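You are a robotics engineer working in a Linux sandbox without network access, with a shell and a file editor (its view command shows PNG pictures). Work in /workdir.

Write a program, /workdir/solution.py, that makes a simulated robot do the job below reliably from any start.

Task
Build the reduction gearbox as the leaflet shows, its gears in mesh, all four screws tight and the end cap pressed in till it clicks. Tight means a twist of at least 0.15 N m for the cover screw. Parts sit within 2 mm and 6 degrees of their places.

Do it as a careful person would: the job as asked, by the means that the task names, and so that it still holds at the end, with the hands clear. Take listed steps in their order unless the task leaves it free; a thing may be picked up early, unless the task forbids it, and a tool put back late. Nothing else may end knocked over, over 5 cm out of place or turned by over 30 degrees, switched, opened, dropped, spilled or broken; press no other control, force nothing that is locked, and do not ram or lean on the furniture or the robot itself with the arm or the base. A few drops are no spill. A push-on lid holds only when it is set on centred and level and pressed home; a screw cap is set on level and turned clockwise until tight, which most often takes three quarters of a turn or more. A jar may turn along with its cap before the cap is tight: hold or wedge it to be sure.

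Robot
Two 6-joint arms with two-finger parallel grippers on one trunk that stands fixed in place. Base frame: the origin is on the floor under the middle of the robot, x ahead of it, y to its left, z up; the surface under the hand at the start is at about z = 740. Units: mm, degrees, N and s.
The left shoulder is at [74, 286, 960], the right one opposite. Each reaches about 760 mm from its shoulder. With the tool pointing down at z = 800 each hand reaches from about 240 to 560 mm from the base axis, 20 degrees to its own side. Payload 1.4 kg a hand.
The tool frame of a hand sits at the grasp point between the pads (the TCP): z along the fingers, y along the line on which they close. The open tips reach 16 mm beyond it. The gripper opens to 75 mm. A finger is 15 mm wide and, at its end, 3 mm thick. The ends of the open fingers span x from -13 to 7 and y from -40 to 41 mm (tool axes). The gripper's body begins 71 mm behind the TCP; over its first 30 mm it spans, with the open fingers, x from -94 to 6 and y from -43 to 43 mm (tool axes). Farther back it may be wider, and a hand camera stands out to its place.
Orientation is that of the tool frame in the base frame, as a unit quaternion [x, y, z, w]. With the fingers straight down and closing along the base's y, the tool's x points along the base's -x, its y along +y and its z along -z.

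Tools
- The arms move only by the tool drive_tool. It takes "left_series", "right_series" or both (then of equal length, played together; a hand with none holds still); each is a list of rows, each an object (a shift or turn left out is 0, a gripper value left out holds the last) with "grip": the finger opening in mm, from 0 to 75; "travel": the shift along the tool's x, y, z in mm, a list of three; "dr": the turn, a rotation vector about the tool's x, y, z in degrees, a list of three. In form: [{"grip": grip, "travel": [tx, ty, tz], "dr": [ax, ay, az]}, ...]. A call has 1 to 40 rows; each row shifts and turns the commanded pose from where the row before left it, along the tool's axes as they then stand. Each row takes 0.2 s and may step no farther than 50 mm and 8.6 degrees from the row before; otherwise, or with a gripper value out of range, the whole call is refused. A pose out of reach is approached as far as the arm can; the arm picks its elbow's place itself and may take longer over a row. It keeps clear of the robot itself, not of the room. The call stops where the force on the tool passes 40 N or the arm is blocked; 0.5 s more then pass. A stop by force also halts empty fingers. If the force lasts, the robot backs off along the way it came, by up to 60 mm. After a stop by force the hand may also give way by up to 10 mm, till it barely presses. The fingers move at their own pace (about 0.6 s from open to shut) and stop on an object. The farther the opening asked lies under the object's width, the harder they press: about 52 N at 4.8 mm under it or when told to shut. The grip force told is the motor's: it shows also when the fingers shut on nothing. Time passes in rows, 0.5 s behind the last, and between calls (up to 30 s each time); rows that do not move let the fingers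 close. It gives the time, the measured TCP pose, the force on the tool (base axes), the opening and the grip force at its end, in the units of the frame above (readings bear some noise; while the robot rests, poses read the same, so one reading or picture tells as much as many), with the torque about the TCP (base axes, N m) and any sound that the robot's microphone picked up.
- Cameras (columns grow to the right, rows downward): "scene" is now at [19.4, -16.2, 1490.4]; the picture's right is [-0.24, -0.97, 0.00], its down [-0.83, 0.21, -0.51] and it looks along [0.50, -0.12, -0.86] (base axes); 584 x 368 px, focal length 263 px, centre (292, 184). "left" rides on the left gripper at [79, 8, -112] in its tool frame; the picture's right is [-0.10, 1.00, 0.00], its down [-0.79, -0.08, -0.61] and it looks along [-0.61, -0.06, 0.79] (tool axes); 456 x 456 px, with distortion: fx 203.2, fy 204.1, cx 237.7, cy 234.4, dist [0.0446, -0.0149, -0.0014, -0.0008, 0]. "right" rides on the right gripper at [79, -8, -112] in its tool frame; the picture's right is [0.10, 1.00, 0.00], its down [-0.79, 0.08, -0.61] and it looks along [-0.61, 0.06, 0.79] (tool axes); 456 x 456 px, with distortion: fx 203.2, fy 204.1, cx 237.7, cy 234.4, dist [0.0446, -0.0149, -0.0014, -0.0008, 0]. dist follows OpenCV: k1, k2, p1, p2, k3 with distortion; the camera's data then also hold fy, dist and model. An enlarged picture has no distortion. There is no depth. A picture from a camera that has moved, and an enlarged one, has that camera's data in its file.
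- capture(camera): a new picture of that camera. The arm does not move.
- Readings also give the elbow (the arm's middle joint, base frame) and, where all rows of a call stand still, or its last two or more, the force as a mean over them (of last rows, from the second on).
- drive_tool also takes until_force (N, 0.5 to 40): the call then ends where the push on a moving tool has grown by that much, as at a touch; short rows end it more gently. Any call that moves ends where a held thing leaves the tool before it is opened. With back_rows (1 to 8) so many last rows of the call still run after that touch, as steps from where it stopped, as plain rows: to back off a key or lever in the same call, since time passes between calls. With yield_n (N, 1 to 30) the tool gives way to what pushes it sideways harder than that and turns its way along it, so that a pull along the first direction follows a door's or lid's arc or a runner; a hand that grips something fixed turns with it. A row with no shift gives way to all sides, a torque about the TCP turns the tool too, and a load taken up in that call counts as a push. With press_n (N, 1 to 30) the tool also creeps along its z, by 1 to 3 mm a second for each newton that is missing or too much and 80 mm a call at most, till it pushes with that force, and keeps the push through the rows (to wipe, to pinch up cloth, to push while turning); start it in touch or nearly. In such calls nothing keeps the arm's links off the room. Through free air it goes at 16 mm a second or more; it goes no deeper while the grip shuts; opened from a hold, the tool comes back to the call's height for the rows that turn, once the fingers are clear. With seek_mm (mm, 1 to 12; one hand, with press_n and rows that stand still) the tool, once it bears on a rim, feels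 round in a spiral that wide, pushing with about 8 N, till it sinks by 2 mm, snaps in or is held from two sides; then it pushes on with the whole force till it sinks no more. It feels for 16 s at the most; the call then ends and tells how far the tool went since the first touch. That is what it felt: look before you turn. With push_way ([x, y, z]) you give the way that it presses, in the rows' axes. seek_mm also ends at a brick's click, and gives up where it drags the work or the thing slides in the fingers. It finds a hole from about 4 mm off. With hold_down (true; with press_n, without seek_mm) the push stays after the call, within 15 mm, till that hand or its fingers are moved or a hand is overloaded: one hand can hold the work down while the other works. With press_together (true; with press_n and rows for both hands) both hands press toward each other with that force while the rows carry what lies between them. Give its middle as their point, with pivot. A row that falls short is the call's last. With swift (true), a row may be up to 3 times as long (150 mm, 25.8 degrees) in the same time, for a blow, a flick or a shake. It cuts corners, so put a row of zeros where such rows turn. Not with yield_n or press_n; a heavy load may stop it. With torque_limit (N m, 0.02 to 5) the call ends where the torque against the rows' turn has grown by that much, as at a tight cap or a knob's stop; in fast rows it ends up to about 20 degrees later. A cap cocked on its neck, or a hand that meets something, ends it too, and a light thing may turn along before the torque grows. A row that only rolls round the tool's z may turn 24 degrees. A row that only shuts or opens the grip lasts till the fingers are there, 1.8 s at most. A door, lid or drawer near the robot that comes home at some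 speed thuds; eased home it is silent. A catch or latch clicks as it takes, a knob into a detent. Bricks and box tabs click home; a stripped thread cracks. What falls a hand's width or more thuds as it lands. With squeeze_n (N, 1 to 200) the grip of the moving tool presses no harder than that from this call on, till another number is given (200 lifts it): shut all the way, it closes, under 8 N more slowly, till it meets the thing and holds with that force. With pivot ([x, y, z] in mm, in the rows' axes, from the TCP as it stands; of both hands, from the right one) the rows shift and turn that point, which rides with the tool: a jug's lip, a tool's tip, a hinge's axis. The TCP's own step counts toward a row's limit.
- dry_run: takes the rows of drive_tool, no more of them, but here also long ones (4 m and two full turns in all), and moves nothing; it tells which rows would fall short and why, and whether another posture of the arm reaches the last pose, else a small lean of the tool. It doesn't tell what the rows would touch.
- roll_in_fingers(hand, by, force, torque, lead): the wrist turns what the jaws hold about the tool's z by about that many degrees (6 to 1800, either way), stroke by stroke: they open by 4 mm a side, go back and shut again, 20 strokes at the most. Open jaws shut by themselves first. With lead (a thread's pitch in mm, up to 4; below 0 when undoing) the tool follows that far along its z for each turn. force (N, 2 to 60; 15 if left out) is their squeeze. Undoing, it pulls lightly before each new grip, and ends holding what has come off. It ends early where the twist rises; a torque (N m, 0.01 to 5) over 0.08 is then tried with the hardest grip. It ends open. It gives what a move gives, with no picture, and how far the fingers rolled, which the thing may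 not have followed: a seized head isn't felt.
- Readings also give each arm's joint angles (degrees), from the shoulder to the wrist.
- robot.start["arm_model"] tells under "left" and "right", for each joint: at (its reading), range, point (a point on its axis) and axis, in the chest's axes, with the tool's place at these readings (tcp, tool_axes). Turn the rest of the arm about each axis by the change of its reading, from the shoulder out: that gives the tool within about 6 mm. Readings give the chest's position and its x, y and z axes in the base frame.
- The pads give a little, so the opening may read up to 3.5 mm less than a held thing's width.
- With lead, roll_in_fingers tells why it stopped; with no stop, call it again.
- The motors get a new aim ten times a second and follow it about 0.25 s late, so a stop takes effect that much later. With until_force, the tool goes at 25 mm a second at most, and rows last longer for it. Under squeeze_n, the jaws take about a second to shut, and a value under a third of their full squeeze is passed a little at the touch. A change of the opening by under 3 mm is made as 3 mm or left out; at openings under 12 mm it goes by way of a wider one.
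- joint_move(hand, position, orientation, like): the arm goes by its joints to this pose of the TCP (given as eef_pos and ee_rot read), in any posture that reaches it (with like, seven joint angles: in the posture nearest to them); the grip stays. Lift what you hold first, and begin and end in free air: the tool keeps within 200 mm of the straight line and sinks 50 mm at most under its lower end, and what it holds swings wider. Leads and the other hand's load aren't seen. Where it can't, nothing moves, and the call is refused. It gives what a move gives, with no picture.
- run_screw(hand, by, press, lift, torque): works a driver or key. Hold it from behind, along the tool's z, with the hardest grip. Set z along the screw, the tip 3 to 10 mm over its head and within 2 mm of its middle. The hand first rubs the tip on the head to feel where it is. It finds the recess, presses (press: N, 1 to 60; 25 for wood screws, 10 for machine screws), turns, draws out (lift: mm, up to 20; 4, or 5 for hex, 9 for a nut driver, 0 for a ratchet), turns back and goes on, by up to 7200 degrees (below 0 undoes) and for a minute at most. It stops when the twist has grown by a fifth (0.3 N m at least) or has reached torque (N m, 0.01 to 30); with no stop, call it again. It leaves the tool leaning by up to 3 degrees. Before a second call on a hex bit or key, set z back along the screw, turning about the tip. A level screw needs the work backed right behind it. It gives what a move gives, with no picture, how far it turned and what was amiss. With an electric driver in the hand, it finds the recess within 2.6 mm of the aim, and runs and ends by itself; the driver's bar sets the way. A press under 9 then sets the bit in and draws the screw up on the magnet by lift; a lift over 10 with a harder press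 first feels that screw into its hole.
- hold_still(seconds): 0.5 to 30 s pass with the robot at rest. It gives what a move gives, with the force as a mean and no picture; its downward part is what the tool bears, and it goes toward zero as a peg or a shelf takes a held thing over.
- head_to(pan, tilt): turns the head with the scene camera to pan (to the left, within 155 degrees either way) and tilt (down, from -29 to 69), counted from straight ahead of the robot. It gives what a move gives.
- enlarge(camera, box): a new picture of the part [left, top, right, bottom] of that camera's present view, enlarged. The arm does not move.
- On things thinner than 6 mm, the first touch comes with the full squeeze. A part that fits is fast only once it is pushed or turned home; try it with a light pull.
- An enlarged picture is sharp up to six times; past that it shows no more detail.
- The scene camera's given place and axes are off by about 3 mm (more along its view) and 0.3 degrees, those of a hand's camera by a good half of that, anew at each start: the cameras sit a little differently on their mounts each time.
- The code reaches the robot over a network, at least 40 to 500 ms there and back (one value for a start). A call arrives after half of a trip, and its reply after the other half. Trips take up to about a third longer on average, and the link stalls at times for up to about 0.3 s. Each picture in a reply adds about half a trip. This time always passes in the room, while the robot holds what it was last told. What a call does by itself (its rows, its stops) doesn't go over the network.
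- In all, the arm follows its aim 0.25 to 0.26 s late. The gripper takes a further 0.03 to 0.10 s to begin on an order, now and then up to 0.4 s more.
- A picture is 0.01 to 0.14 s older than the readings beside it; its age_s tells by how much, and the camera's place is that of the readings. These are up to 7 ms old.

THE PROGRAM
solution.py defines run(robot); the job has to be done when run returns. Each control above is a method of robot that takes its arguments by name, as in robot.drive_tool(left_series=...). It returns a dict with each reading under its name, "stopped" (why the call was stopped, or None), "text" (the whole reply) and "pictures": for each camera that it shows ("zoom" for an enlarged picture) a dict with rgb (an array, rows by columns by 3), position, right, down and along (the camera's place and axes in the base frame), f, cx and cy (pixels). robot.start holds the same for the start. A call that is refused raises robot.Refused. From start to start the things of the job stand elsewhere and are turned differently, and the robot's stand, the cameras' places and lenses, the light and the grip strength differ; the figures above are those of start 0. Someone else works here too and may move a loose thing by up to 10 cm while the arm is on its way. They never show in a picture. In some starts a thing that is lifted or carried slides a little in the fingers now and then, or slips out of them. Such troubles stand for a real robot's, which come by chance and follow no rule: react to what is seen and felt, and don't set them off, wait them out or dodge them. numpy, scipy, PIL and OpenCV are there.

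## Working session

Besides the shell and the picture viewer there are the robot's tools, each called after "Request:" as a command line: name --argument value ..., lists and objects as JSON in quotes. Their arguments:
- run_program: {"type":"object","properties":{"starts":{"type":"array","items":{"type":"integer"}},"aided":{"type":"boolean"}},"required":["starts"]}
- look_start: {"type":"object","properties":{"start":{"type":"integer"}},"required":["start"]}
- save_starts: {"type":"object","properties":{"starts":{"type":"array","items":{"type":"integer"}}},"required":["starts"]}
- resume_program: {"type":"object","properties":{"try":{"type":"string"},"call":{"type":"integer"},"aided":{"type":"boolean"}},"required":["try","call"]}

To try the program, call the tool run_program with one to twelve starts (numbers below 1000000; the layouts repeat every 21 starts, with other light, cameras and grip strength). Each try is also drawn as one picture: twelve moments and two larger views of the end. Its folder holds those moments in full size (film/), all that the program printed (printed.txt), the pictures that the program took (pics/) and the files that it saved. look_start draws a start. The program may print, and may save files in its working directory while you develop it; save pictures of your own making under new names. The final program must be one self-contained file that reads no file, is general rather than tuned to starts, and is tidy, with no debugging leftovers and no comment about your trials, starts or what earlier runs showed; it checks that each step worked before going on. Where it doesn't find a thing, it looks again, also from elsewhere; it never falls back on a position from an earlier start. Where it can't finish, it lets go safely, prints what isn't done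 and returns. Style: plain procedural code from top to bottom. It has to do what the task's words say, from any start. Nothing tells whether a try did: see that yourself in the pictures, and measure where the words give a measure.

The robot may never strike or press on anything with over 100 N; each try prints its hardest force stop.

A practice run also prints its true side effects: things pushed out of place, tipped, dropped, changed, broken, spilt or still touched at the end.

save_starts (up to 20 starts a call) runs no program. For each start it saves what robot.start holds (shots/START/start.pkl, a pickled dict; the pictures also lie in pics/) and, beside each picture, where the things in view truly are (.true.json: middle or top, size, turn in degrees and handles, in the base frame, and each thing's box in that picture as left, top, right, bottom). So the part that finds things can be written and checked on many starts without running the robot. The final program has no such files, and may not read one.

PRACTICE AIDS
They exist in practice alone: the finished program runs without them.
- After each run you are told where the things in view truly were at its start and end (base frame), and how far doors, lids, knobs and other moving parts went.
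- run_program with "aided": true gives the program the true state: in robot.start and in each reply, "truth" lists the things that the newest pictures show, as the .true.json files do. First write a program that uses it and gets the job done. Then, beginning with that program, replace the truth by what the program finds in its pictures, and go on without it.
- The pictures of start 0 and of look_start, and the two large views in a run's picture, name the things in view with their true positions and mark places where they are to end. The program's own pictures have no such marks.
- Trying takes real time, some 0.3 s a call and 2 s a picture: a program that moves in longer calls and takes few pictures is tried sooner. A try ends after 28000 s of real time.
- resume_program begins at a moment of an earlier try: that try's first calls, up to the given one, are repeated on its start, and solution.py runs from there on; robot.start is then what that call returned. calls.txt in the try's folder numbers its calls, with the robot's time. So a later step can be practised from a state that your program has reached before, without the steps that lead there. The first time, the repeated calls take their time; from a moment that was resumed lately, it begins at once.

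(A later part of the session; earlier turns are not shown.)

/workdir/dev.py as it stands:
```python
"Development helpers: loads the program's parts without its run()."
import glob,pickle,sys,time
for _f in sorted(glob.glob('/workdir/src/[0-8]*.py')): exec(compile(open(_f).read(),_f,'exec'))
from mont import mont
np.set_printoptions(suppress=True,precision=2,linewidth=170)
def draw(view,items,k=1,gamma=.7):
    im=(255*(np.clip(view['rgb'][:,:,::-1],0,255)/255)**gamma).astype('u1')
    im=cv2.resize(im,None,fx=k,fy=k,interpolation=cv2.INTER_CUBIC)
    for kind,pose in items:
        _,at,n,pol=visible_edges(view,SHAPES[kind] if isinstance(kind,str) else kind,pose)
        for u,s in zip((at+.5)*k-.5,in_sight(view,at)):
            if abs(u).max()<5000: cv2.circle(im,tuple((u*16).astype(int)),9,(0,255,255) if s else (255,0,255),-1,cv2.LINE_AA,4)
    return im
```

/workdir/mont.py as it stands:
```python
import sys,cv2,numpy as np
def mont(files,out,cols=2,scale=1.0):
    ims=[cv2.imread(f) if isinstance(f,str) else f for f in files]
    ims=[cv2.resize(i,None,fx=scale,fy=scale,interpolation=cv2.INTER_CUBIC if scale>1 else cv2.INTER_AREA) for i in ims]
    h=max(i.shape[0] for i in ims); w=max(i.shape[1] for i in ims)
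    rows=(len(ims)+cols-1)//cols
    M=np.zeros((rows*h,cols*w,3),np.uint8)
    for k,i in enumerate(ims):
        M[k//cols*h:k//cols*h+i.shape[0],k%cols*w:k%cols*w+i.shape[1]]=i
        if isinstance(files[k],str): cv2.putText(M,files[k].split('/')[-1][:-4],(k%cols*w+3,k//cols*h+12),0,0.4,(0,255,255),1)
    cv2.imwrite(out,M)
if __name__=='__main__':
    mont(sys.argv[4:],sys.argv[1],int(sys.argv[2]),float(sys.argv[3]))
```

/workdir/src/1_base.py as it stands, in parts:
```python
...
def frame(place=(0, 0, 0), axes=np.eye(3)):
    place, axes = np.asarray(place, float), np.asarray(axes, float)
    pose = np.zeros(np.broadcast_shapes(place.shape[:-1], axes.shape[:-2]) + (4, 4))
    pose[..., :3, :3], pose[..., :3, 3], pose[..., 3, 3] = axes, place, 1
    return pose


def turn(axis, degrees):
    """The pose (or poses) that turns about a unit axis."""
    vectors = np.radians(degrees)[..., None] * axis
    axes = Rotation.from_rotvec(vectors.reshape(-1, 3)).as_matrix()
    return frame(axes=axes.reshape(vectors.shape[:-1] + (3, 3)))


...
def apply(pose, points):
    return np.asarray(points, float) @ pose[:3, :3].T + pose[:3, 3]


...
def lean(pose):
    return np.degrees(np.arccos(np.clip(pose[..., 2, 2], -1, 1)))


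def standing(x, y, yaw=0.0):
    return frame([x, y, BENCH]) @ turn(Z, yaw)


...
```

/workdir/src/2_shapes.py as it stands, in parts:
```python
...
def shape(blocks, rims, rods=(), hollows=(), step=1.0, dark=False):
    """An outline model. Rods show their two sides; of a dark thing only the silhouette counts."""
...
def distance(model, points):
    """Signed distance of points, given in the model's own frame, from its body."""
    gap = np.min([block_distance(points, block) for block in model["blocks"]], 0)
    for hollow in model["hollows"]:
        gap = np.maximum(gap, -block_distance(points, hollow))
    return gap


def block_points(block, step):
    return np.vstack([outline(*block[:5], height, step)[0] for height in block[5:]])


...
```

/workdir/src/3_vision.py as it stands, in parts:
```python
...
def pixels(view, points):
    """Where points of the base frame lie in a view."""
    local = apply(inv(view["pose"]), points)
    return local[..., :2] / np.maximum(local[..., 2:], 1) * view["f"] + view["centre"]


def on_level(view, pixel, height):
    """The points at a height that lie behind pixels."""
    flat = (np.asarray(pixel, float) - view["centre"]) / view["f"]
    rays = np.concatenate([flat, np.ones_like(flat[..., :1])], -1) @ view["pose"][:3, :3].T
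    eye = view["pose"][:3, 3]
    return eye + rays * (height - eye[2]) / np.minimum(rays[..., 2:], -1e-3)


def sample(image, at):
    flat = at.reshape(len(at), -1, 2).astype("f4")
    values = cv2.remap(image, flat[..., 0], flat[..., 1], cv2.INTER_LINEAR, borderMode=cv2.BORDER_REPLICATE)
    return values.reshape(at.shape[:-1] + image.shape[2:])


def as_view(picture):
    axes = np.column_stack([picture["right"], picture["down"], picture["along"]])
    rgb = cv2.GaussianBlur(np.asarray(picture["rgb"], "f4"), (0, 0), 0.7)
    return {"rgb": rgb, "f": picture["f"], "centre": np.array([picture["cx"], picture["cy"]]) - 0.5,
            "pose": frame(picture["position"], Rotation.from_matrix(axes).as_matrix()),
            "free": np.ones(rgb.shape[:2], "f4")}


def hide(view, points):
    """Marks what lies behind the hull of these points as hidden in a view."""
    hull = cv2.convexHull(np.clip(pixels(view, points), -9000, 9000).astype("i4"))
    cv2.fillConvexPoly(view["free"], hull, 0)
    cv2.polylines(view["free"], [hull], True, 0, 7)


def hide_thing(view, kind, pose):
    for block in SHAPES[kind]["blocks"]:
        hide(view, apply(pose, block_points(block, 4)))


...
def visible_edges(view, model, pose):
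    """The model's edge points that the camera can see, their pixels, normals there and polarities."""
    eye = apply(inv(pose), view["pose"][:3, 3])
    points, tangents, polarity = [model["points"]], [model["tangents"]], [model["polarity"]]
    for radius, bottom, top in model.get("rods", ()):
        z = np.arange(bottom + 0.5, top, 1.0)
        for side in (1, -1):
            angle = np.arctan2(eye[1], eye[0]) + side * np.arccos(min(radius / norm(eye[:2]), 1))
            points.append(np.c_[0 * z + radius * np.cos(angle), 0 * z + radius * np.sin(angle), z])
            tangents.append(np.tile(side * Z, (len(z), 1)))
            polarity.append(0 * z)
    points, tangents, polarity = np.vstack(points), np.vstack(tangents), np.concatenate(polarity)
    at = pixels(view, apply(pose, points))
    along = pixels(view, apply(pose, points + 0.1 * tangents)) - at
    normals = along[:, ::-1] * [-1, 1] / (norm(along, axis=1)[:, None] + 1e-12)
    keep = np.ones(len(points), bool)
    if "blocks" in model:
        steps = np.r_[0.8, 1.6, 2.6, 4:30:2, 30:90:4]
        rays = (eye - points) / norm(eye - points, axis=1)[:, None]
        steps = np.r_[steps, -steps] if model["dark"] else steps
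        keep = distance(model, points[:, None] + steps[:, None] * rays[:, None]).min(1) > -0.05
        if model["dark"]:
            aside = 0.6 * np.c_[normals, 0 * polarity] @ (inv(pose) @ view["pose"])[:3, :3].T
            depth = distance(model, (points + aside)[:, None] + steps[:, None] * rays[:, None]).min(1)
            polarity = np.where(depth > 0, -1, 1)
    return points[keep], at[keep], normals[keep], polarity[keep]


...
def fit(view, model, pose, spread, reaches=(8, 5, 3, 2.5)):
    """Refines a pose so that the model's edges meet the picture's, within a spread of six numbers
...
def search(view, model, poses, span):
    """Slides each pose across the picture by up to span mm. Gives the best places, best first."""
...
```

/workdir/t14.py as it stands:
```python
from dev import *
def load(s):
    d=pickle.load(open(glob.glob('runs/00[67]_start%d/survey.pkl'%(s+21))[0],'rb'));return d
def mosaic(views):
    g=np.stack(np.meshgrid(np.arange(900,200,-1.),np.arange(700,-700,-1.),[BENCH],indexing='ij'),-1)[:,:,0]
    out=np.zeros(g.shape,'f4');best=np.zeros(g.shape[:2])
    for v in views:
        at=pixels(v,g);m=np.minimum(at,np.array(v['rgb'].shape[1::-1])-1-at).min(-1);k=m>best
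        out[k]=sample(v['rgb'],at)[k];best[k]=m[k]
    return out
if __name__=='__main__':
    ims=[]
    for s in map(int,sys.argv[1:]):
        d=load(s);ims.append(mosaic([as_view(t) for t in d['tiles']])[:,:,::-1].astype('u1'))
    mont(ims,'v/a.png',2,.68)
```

View /workdir/v/a.png

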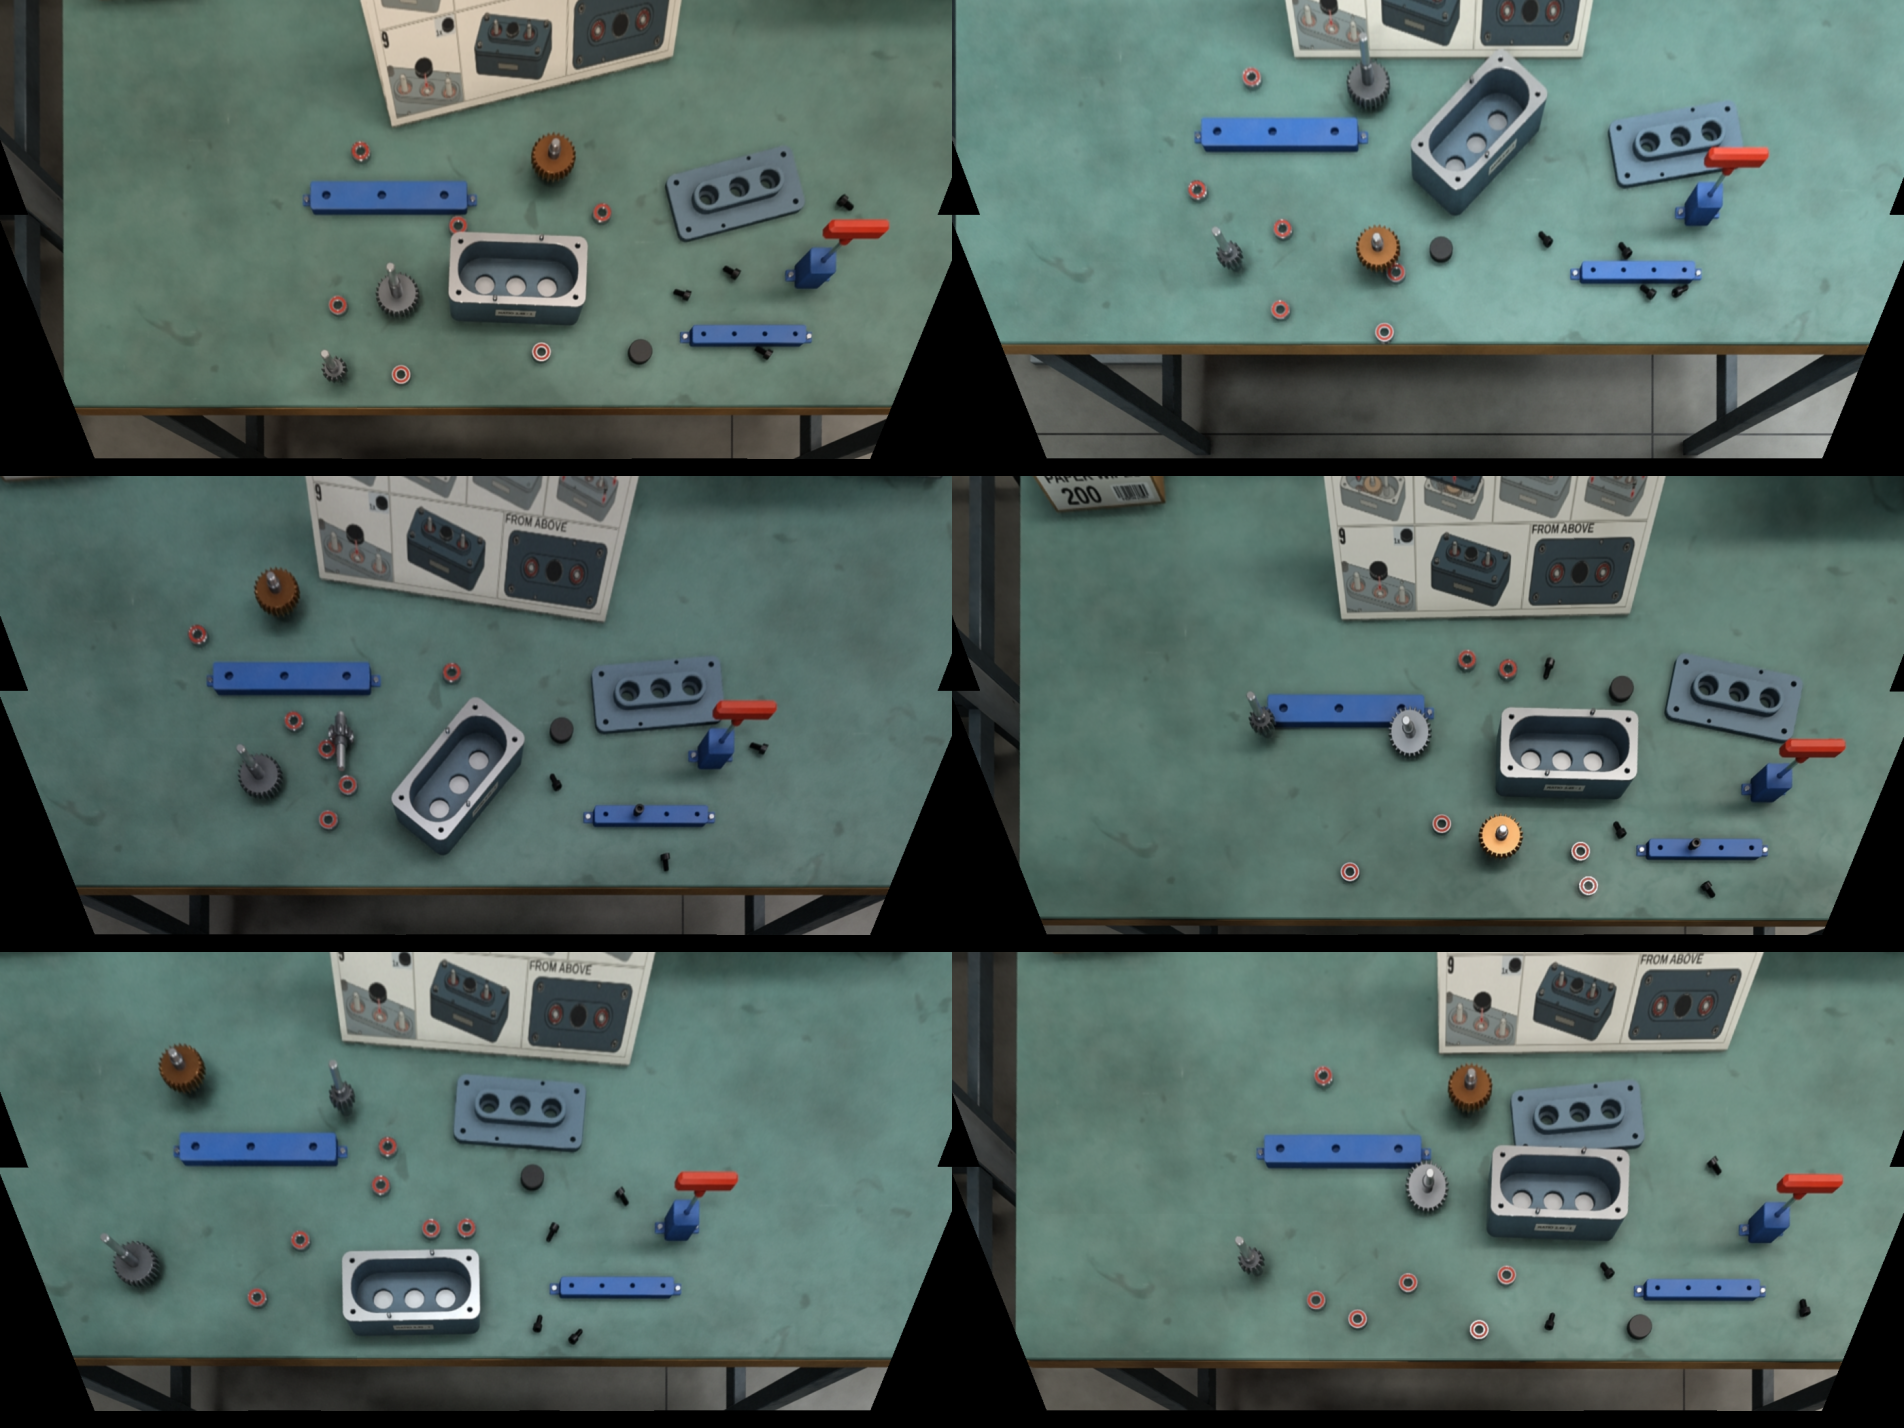

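```bash
cd /workdir/src; python - <<'E'
s=open('3_vision.py').read()
s=s.replace('''            "free": np.ones(rgb.shape[:2], "f4")}''','''            "free": np.ones(rgb.shape[:2], "f4"), "floor": -np.inf}''')
s=s.replace('''    keep = np.ones(len(points), bool)
''','''    keep = apply(pose, points)[:, 2] > view["floor"]
''').replace("        keep = distance(model","        keep &= distance(model")
open('3_vision.py','w').write(s)
E
cat > 4_survey.py <<'E'


# ---------------------------------------------------------------- the map of the bench
# The map is a view from the head straight down, with one pixel to a millimetre of the bench.

MAP_CORNER, MAP_SIZE = np.array([920, 700]), (740, 1400)
TILES = [(385, 370), (385, 0), (385, -390), (670, 390), (670, 0), (670, -410)]
RACK_TOP, RACK_SCREW_FOOT = BENCH + 13, BENCH + 4
RESTING_LEANS = {"bearing": (), "cap": (180,), "screw": (78, 180), "pinion": (63, 90, 105),
                 "output": (21, 90, 113), "cluster": (37, 46, 90, 143)}


def cell(points):
    """Column and row in the map under points."""
    return (MAP_CORNER - np.asarray(points)[..., :2])[..., ::-1]


def look_up(grid, points):
    at = np.round(cell(points)).astype(int)
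    return grid[np.clip(at[..., 1], 0, MAP_SIZE[0] - 1), np.clip(at[..., 0], 0, MAP_SIZE[1] - 1)]


def paint(grid, points, value, lower=False):
    """Raises (or lowers) the map to a value within the hull of the points."""
    hull = cv2.convexHull(np.round(cell(points)).astype("i4"))
    inside = cv2.fillConvexPoly(np.zeros(MAP_SIZE, "u1"), hull, 1) > 0
    grid[inside] = (np.minimum if lower else np.maximum)(grid[inside], value)


def round_kernel(radius):
    return cv2.getStructuringElement(cv2.MORPH_ELLIPSE, (2 * radius + 1, 2 * radius + 1))


def blobs(mask, least, join=0):
    """The pixels of each connected patch of at least so many, largest first."""
    _, labels, stats, _ = cv2.connectedComponentsWithStats(cv2.dilate(mask.astype("u1"), round_kernel(join)))
    patches = [np.argwhere((labels == k) & mask)[:, ::-1] for k in np.flatnonzero(stats[:, 4] >= least) if k]
    return sorted((patch for patch in patches if len(patch) >= least), key=len, reverse=True)


def stitch(tiles):
    eye = tiles[0]["pose"][:3, 3]
    view = {"f": eye[2] - BENCH, "centre": cell(eye), "pose": frame(eye, np.column_stack([-Y, -X, -Z])),
            "rgb": np.zeros(MAP_SIZE + (3,), "f4"), "floor": -np.inf}
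    ground = on_level(view, np.indices(MAP_SIZE).transpose(1, 2, 0)[..., ::-1], BENCH)
    border = np.zeros(MAP_SIZE)
    for tile in tiles:
        at = pixels(tile, ground)
        inner = np.minimum(at, np.array(tile["rgb"].shape[1::-1]) - 1 - at).min(-1)
        view["rgb"][inner > border] = sample(tile["rgb"], at)[inner > border]
        border = np.maximum(border, inner)
    view["free"] = (border > 0).astype("f4")
    return view


def colours(view):
    """Masks of the colours that matter, judged against the mat's own colour."""
    logs = np.log(view["rgb"] + 6)
    mat = np.median(logs[220:560:4, 300:1100:4].reshape(-1, 3), axis=0)
    red, green, blue = np.moveaxis(logs - mat, -1, 0)
    light, warm, cool = (red + green + blue) / 3, red - green, blue - green
    shown = view["free"] > 0
    return {"mat": shown & (abs(warm) < 0.11) & (abs(cool) < 0.08) & (light > -0.6),
            "red": shown & (warm > 0.7) & (cool > -0.25), "brass": shown & (warm > 0.5) & (cool < -0.25),
            "blue": shown & (cool > 0.42), "pale": shown & (warm > 0.15) & (light > 0.1),
            "grey": shown & (warm > 0.14) & (warm < 0.5) & (cool > -0.1) & (cool < 0.3),
            "slate": shown & (cool > 0.12) & (cool < 0.42) & (light > -0.45),
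            "dark": shown & (green < -0.68) & (cool < 0.3) & (cool > -0.2), "black": shown & (green < -1.15)}


def resting(kind, middle, leaning, azimuth, level=BENCH):
    """The pose of a thing that rests on a level with its middle over a point."""
    model = SHAPES[kind]
    centred = turn(Z, azimuth) @ turn(Y, leaning) @ frame([0, 0, -max(b[6] for b in model["blocks"]) / 2])
    lowest = min(apply(centred, block_points(block, 1))[:, 2].min() for block in model["blocks"])
    return frame([middle[0], middle[1], level - lowest]) @ centred


def resting_poses(kind, middle, level=BENCH):
    return [resting(kind, middle, leaning, azimuth, level) for leaning in RESTING_LEANS[kind]
            for azimuth in np.arange(0.0, 360, 360 if leaning == 180 else 20)]


def middle_of(kind, pose):
    return apply(pose, [0, 0, max(block[6] for block in SHAPES[kind]["blocks"]) / 2])


def rest_spread(kind, pose, height=1.0):
    """How freely a fit may move a resting thing, along and about its own axes."""
    if kind in ("housing", "cover"):
        return 8, 8, height, 0.3 * height, 0.3 * height, 6
    if lean(pose) < 45 or lean(pose) > 170:
        tip = 4 if kind in ("output", "cluster", "pinion") else 0.5
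        return 6, 6, height, tip, tip, 0.01
    return height + 0.5, 6, 6, 10, 2 if kind == "screw" else 6, 0.01


def match_resting(view, kind, poses, span, height=1.0, tries=3):
    fits = [fit(view, SHAPES[kind], pose, rest_spread(kind, pose, height))
            for pose in search(view, SHAPES[kind], poses, span)[:tries]]
    return max(fits, key=lambda result: result[1])


def map_fixtures(view, masks):
    """Heights of what is no part of the job, and where the mat is. Hides the tall ones in the view."""
    heights = np.full(MAP_SIZE, BENCH, "f4")
    mat = np.zeros(MAP_SIZE, "u1")
    cv2.fillConvexPoly(mat, cv2.convexHull(blobs(cv2.erode(masks["mat"].astype("u1"), round_kernel(3)) > 0, 1)[0].astype("i4")), 1)
    view["free"] *= cv2.dilate(mat, round_kernel(8))
    for patch in blobs(cv2.erode(masks["pale"].astype("u1"), round_kernel(5)) > 0, 400, join=6):
        if patch[:, 1].min() < 90:
            ground = on_level(view, patch[::7], BENCH)
            ground = np.vstack([ground + 9 * way for way in (-X, Y, -Y)] + [ground + 200 * X])
            paint(heights, ground, BENCH + 200)
            hide(view, ground)
    for patch in blobs(masks["red"] & (view["free"] > 0), 600):
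        bar = on_level(view, patch, BENCH + 102)
        paint(heights, bar, BENCH + 114)
        hide(view, bar)
    racks = np.zeros(MAP_SIZE, "u1")
    for patch in blobs(masks["blue"] & (view["free"] > 0), 900, join=6):
        top = RACK_TOP if np.ptp(patch[:, 0]) > 110 else BENCH + 50
        low, high = np.zeros(MAP_SIZE, "u1"), np.zeros(MAP_SIZE, "u1")
        paint(low, on_level(view, patch, BENCH), 1)
        paint(high, on_level(view, patch, top), 1)
        heights = np.maximum(heights, low * (top if top > RACK_TOP else high * top + (1 - high) * BENCH))
        racks |= low * (top == RACK_TOP)
    return {"heights": heights.astype("f4"), "mat": mat > 0, "racks": racks > 0}


def find_slab(view, kind, mask):
    """The housing or the cover, among the large patches of its colour."""
    best = (None, 0.0)
    for patch in blobs(mask & (view["free"] > 0), 1200, join=3)[:4]:
        middle = on_level(view, patch.mean(0), BENCH + (FLANGE if kind == "housing" else 8))
        poses = [standing(*middle[:2], yaw) for yaw in np.arange(0, 180, 4.0)]
        best = max(best, match_resting(view, kind, poses, 45), key=lambda result: result[1])
    return best


def find_bearings(view, masks):
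    radius = np.hypot(*np.indices((35, 35)) - 17)
    seal = ((radius > 8.5) & (radius < 12.3)).astype("f4")
    pattern = (seal - 1.5 * (radius < 6.5) - 0.5 * (radius > 14.5)) / seal.sum()
    votes = cv2.filter2D(masks["red"] * view["free"], -1, pattern.astype("f4"))
    found = []
    while votes.max() > 0.2:
        row, column = np.unravel_index(votes.argmax(), votes.shape)
        found.append(standing(*on_level(view, [column, row], BENCH + 8)[:2]))
        cv2.circle(votes, (int(column), int(row)), 22, 0, -1)
    return found


def find_round(view, kind, patch, racks):
    """The best pose of a round part at a patch of the map: upright if that fits well, else as it may lie."""
    middle = on_level(view, patch.mean(0), BENCH + {"cap": 9, "screw": 7}.get(kind, 24))
    span = 8 if kind in ("cap", "screw") else 22
    best = (None, 0.0)
    if kind != "screw":
        best = match_resting(view, kind, [standing(*middle[:2])], span)
    elif racks[tuple(patch.T[::-1])].mean() > 0.4:
        middle = on_level(view, patch.mean(0), RACK_SCREW_FOOT + 19)
        best = match_resting(dict(view, floor=RACK_TOP), kind, [frame([*middle[:2], RACK_SCREW_FOOT])], span)
    if best[1] < 0.8:
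        other = match_resting(view, kind, resting_poses(kind, middle), span, tries=5)
        best = other if other[1] > best[1] + 0.06 else best
    return best


def find_loose(view, masks, wanted, racks):
    """The loose parts that the view shows; wanted tells how many of each kind there should be."""
    found = []

    def add(kind, pose):
        found.append({"kind": kind, "pose": pose})
        hide_thing(view, kind, pose)

    bearings = find_bearings(view, masks)[:wanted["bearing"]]
    if wanted["cover"]:
        pose, quality = find_slab(view, "cover", masks["slate"])
        if quality > 0.5:
            add("cover", pose)
    for kind, colour, least, most in (("cluster", "brass", 500, 9000), ("output", "grey", 900, 9000),
                                      ("cap", "dark", 450, 1700), ("pinion", "grey", 120, 3000),
                                      ("screw", "black", 50, 600)):
        if kind == "cap":
            for pose in bearings:
                add("bearing", pose)
        mask = masks[colour] & (view["free"] > 0) & ~masks["blue"]
        patches = [p for p in blobs(mask, least, join=4 if colour == "grey" else 0) if len(p) < most]
        fits = [find_round(view, kind, patch, racks) for patch in patches[:8 * bool(wanted[kind])]]
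        for pose, quality in sorted(fits, key=lambda result: -result[1])[:wanted[kind]]:
            state["log"].append((kind, round(quality, 2), [round(f[1], 2) for f in fits]))
            if quality > 0.5:
                add(kind, pose)
    return found
E
cd ..; cat > t15.py <<'E'
from dev import *
from t14 import load
import t14
NAME={'gearbox housing':'housing','gearbox cover':'cover','sealed bearing':'bearing','end cap':'cap','cluster gear shaft':'cluster','input pinion shaft':'pinion'}
def kind_of(n): return NAME.get(n) or ('output' if 'output' in n else 'screw' if 'screw' in n else None)
if __name__=='__main__':
  ims=[]
  for s in (map(int,sys.argv[1:]) if len(sys.argv)>1 else range(20)):
    d=load(s);t=time.time();state['log']=[]
    view=stitch([as_view(p) for p in d['tiles']]);masks=colours(view);fx=map_fixtures(view,masks)
    H,q=find_slab(view,'housing',masks['pale']);hide_thing(view,'housing',H)
    things=[dict(kind='housing',pose=H)]+find_loose(view,masks,dict(bearing=6,cover=1,cluster=1,output=1,cap=1,pinion=1,screw=4),fx['racks'])
    o='%d %.1fs hq %.2f'%(s,time.time()-t,q);used=set();E=[]
    for tr in d['truth']:
        k=kind_of(tr['name'])
        if not k: continue
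        c=[(norm((middle_of(k,th['pose'])-tr['centre'])[:2]),i) for i,th in enumerate(things) if th['kind']==k]
        e,i=min(c) if c else (99,-1)
        if e>9: o+=' MISS %s %s'%(k,tr['centre'])
        else:
            used.add(i);E.append(e)
            if abs(lean(things[i]['pose'])-tr['tilt'])>6: o+=' LEAN %s %.0f/%d'%(k,lean(things[i]['pose']),tr['tilt'])
    for i,th in enumerate(things):
        if i not in used: o+=' EXTRA %s %s'%(th['kind'],middle_of(th['kind'],th['pose']).round())
    print(o,'err %.1f'%max(E),[(k[:3],a) for k,q,a in {x[0]:x for x in state['log']}.values()])
    if len(sys.argv)>1:
        im=draw(dict(view,free=view['free']*0+1),[(th['kind'],th['pose']) for th in things]);m=np.zeros_like(im)
        for k,c in dict(mat=(0,70,0),slate=(150,120,90),pale=(255,255,255),grey=(128,128,128),dark=(80,0,80),black=(255,0,255),red=(0,0,255),brass=(0,160,255),blue=(255,0,0)).items(): m[masks[k]]=c
        im[cv2.morphologyEx(fx['heights'],cv2.MORPH_GRADIENT,np.ones((2,2)))>1]=(255,0,255)
        ims+=[im[:,200:1300],m[:,200:1300]]
  if ims: mont(ims,'v/a.png',2,.85)
E
python t15.py; python t15.py 5 11 >/dev/null
```

```text
0 11.3s hq 1.00 MISS pinion [340.0, 192.0, 780.0] MISS cap [376.0, -244.0, 746.0] MISS screw [377.0, -423.0, 745.0] EXTRA pinion [735. 604. 757.] EXTRA screw [294. -76. 746.] err 8.8 [('clu', [0.71, 0.82]), ('out', [0.9, 0.79, 0.6, 0.71]), ('cap', [0.33]), ('pin', [0.33, 0.84, 0.72, 0.42, 0.84, 0.84, 0.66, 0.59]), ('scr', [0.98, 0.7, 0.73, 0.99, 0.95, 0.73, 0.51, 0.73])]
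1 10.6s hq 1.00 MISS pinion [545.0, 445.0, 783.0] MISS screw [350.0, -178.0, 756.0] LEAN screw 78/0 EXTRA pinion [569. 462. 756.] EXTRA screw [ 246. -491.  746.] err 5.1 [('clu', [0.91, 0.81]), ('out', [0.64, 0.67, 0.84, 0.73]), ('cap', [0.37, 0.23, 1.0]), ('pin', [0.54, 0.85, 0.65, 0.59, 0.95]), ('scr', [0.69, 0.75, 0.57, 1.0, 1.0, 0.44, 0.69])]
2 11.6s hq 1.00 MISS cap [470.0, -126.0, 746.0] MISS screw [400.0, -228.0, 756.0] MISS screw [400.0, -272.0, 756.0] EXTRA cap [282. 445. 746.] EXTRA screw [292. 329. 746.] EXTRA screw [ 293. -151.  746.] err 2.8 [('clu', [0.85, 0.71]), ('out', [0.88, 0.56, 0.77, 0.57]), ('cap', [0.23, 0.59]), ('pin', [0.45, 0.77, 0.49, 0.47, 0.81, 0.67]), ('scr', [0.98, 0.82, 1.0, 0.88, 0.5])]
3 12.0s hq 1.00 MISS pinion [365.0, 312.0, 780.0] MISS cap [339.0, -229.0, 746.0] MISS screw [304.0, -156.0, 745.0] EXTRA cap [438. 240. 746.] EXTRA pinion [485. 652. 754.] EXTRA screw [ 237. -294.  746.] err 5.3 [('clu', [0.89, 0.74, 0.55]), ('out', [0.67, 0.86, 0.51]), ('cap', [0.3, 0.25, 0.53, 0.59, 0.63]), ('pin', [0.86, 0.51, 0.85, 0.89, 0.76]), ('scr', [0.75, 0.74, 0.77, 1.0, 0.78, 1.0, 0.55, 0.91])]
4 11.1s hq 1.00 MISS bearing [284.0, -109.0, 744.0] MISS pinion [400.0, 124.0, 780.0] EXTRA pinion [477. 637. 756.] err 5.8 [('clu', [0.93, 0.71, 0.67]), ('out', [0.87, 0.52]), ('cap', [1.0, 0.16]), ('pin', [0.84, 0.8, 0.88, 0.76, 0.42, 0.6, 0.49, 0.6]), ('scr', [0.95, 0.78, 0.99, 1.0, 0.99, 0.76, 0.84, 0.75])]
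5 10.8s hq 1.00 MISS output [763.0, 90.0, 780.0] MISS cap [532.0, -14.0, 746.0] EXTRA output [794. 160. 760.] err 6.6 [('clu', [0.88, 0.8]), ('out', [0.67]), ('cap', [0.49, 0.13, 0.19, 0.49]), ('pin', [0.8, 0.57, 0.45, 0.86, 0.7, 0.69]), ('scr', [0.97, 0.9, 0.98, 1.0, 0.81, 0.49, 0.59, 0.76])]
6 11.9s hq 0.99 MISS cap [340.0, -130.0, 746.0] MISS screw [350.0, -278.0, 756.0] MISS screw [350.0, -322.0, 756.0] EXTRA cap [ 231. -162.  746.] EXTRA screw [865. 589. 746.] EXTRA screw [864. 607. 746.] err 8.8 [('clu', [0.75, 0.89]), ('out', [0.74, 0.84, 0.54]), ('cap', [0.22, 0.11, 0.59]), ('pin', [0.56, 0.36, 0.82, 0.56, 0.59, 0.6, 0.54]), ('scr', [0.54, 0.0, 0.77, 1.0, 1.0, 0.45, 0.87, 0.84])]
7 13.8s hq 1.00 MISS pinion [584.0, 204.0, 780.0] MISS screw [506.0, -535.0, 745.0] EXTRA pinion [540. 592. 756.] EXTRA screw [494. 606. 746.] err 5.6 [('clu', [0.76, 0.85]), ('out', [0.55, 0.87, 0.47]), ('cap', [1.0, 0.35, 0.23, 0.33, 0.45]), ('pin', [0.86, 0.74, 0.86, 0.98, 0.52, 0.69, 0.58, 0.93]), ('scr', [0.79, 1.0, 1.0, 1.0, 0.89, 0.78, 0.87, 0.82])]
8 11.4s hq 1.00 MISS output [452.0, 312.0, 780.0] MISS pinion [502.0, 197.0, 757.0] MISS cap [524.0, -121.0, 746.0] MISS screw [400.0, -228.0, 756.0] EXTRA output [475. 184. 760.] EXTRA pinion [491. 196. 756.] EXTRA screw [290. 339. 746.] err 4.6 [('clu', [0.79, 0.71]), ('out', [0.74, 0.83, 0.74, 0.9, 0.42]), ('cap', [0.27, 0.37, 0.23]), ('pin', [0.69, 0.54, 0.54, 0.37, 0.82, 0.57]), ('scr', [1.0, 0.74, 0.97, 0.92, 0.73, 0.45])]
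9 11.3s hq 0.99 MISS output [387.0, 248.0, 780.0] MISS pinion [432.0, 18.0, 780.0] MISS cap [368.0, -154.0, 746.0] EXTRA output [890. 538. 760.] EXTRA pinion [513. 649. 756.] err 4.8 [('clu', [0.87, 0.68]), ('out', [0.89, 0.94, 0.58]), ('cap', [0.27, 0.4]), ('pin', [0.7, 0.84, 0.48, 0.84, 0.34, 0.92, 0.72, 0.52]), ('scr', [0.78, 0.76, 1.0, 1.0, 1.0, 0.98, 0.7, 0.53])]
10 11.7s hq 1.00 MISS screw [400.0, -228.0, 756.0] MISS screw [446.0, -285.0, 745.0] MISS screw [436.0, -391.0, 745.0] EXTRA screw [ 427. -390.  746.] EXTRA screw [ 537. -379.  746.] EXTRA screw [ 437. -282.  746.] err 8.6 [('clu', [0.92, 0.81]), ('out', [0.68, 0.62, 0.85, 0.62]), ('cap', [0.28, 1.0, 0.44, 0.58]), ('pin', [0.62, 0.53, 0.87, 0.62, 0.6, 0.6]), ('scr', [0.48, 0.74, 1.0, 0.95, 0.74, 0.59, 0.93, 0.4])]
11 13.2s hq 1.00 MISS output [503.0, 28.0, 779.0] MISS pinion [518.0, 234.0, 780.0] MISS cap [582.0, -279.0, 746.0] MISS screw [350.0, -378.0, 756.0] EXTRA output [490.  27. 761.] EXTRA cap [233. 394. 746.] EXTRA pinion [548. 597. 756.] EXTRA screw [501. 611. 746.] err 2.7 [('clu', [0.72, 0.87]), ('out', [0.65, 0.9, 0.63]), ('cap', [0.28, 0.0, 0.31, 0.5, 0.64]), ('pin', [0.83, 0.83, 0.56, 0.73, 0.88, 0.98, 0.66, 0.54]), ('scr', [0.8, 1.0, 0.98, 1.0, 0.54, 0.91, 0.89, 0.85])]
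12 12.1s hq 1.00 MISS output [381.0, 14.0, 780.0] MISS pinion [373.0, 328.0, 780.0] MISS cap [403.0, -126.0, 746.0] MISS screw [327.0, -358.0, 745.0] EXTRA output [455. 587. 763.] EXTRA cap [383. 338. 746.] EXTRA pinion [543. 591. 760.] EXTRA screw [867. 488. 746.] err 5.9 [('clu', [0.82, 0.78]), ('out', [0.67, 0.86, 0.5, 0.89]), ('cap', [0.35, 0.53, 0.4, 0.56, 0.03, 0.43, 0.37, 0.38]), ('pin', [0.6, 0.81, 0.38, 0.84, 0.86, 0.65, 0.81]), ('scr', [0.79, 0.99, 0.71, 1.0, 0.81, 0.49, 0.8, 0.9])]
13 9.8s hq 0.99 MISS cover [643.0, -308.0, 749.0] MISS cap [430.0, -122.0, 746.0] MISS screw [418.0, -455.0, 745.0] EXTRA cover [ 649. -315.  751.] EXTRA bearing [619. 117. 744.] EXTRA bearing [674.  20. 744.] EXTRA screw [ 470. -208.  746.] EXTRA screw [ 421. -464.  746.] err 8.3 [('clu', [0.9, 0.51]), ('out', [0.87, 0.67]), ('cap', [0.0, 0.47]), ('pin', [0.55, 0.41, 0.86, 0.69, 0.79]), ('scr', [0.99, 1.0, 1.0, 1.0, 0.45, 0.0, 0.0])]
14 11.1s hq 1.00 MISS cluster [694.0, 418.0, 768.0] EXTRA cluster [694. 405. 765.] err 7.3 [('clu', [0.9, 1.0]), ('out', [0.81, 0.63, 0.4]), ('cap', [1.0, 0.29, 0.34]), ('pin', [0.51, 0.51, 0.87, 0.31, 0.7, 0.74]), ('scr', [0.77, 0.69, 1.0, 1.0, 0.99, 0.91])]
15 10.9s hq 1.00 MISS bearing [700.0, 113.0, 744.0] MISS bearing [597.0, 25.0, 744.0] MISS cluster [653.0, -53.0, 768.0] MISS pinion [740.0, 232.0, 780.0] MISS cover [700.0, -443.0, 749.0] MISS cap [582.0, -296.0, 746.0] MISS screw [735.0, -246.0, 745.0] MISS screw [450.0, -328.0, 756.0] MISS screw [471.0, -389.0, 745.0] MISS screw [469.0, -498.0, 745.0] EXTRA cover [ 691. -447.  748.] EXTRA cluster [644. -56. 767.] EXTRA bearing [588.  22. 744.] EXTRA bearing [692. 109. 744.] EXTRA cap [621. -50. 746.] EXTRA pinion [732. 228. 780.] EXTRA screw [ 726. -249.  745.] EXTRA screw [ 460. -502.  746.] EXTRA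 screw [516. 646. 746.] EXTRA screw [569. 645. 746.] err 8.9 [('clu', [0.86, 0.79]), ('out', [0.7, 0.87, 0.6]), ('cap', [0.42, 0.68]), ('pin', [0.86, 0.48, 0.8, 0.9, 0.61, 0.53, 0.78]), ('scr', [1.0, 0.99, 0.81, 0.53, 0.79, 0.8, 0.66, 0.47])]
16 9.0s hq 1.00 MISS cap [510.0, -124.0, 746.0] EXTRA screw [ 581. -127.  745.] err 4.4 [('clu', [0.86, 0.88]), ('out', [0.82, 0.51, 0.73]), ('cap', [0.35, 0.49]), ('pin', [0.41, 0.66, 0.4, 0.87, 0.6, 0.64]), ('scr', [0.68, 0.7, 1.0, 0.98, 0.96, 0.94, 0.47])]
17 11.2s hq 0.99 LEAN output 114/21 MISS pinion [426.0, 244.0, 780.0] MISS cap [345.0, -310.0, 746.0] EXTRA cap [655. -58. 746.] EXTRA pinion [579. 603. 755.] EXTRA screw [539. 608. 746.] err 7.3 [('clu', [0.84, 0.44]), ('out', [0.93, 0.78, 0.61, 0.58]), ('cap', [0.23, 0.62, 0.49]), ('pin', [0.56, 0.4, 0.82, 0.81, 0.45, 0.77, 0.83, 0.96]), ('scr', [1.0, 1.0, 1.0, 0.59, 0.74, 0.5, 0.75, 0.71])]
18 9.5s hq 1.00 MISS screw [350.0, -272.0, 756.0] EXTRA screw [ 871. -552.  746.] err 6.4 [('clu', [0.54, 0.86]), ('out', [0.6, 0.6, 0.86]), ('cap', [1.0, 0.8, 0.35]), ('pin', [0.88, 0.46, 0.49, 0.67, 0.85, 0.6]), ('scr', [0.99, 1.0, 1.0, 0.51])]
19 9.9s hq 1.00 MISS output [736.0, 236.0, 780.0] MISS cover [635.0, -365.0, 749.0] MISS cap [364.0, -131.0, 746.0] MISS screw [367.0, -482.0, 745.0] EXTRA cover [ 642. -372.  752.] EXTRA output [746. 235. 781.] EXTRA screw [ 372. -490.  746.] err 8.7 [('clu', [0.53, 0.92]), ('out', [0.85, 0.62, 0.5]), ('cap', [0.23, 0.48]), ('pin', [0.51, 0.41, 0.84, 0.72, 0.64, 0.55, 0.56, 0.57]), ('scr', [0.63, 0.79, 0.98, 0.98, 1.0, 0.98, 0.52])]
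```

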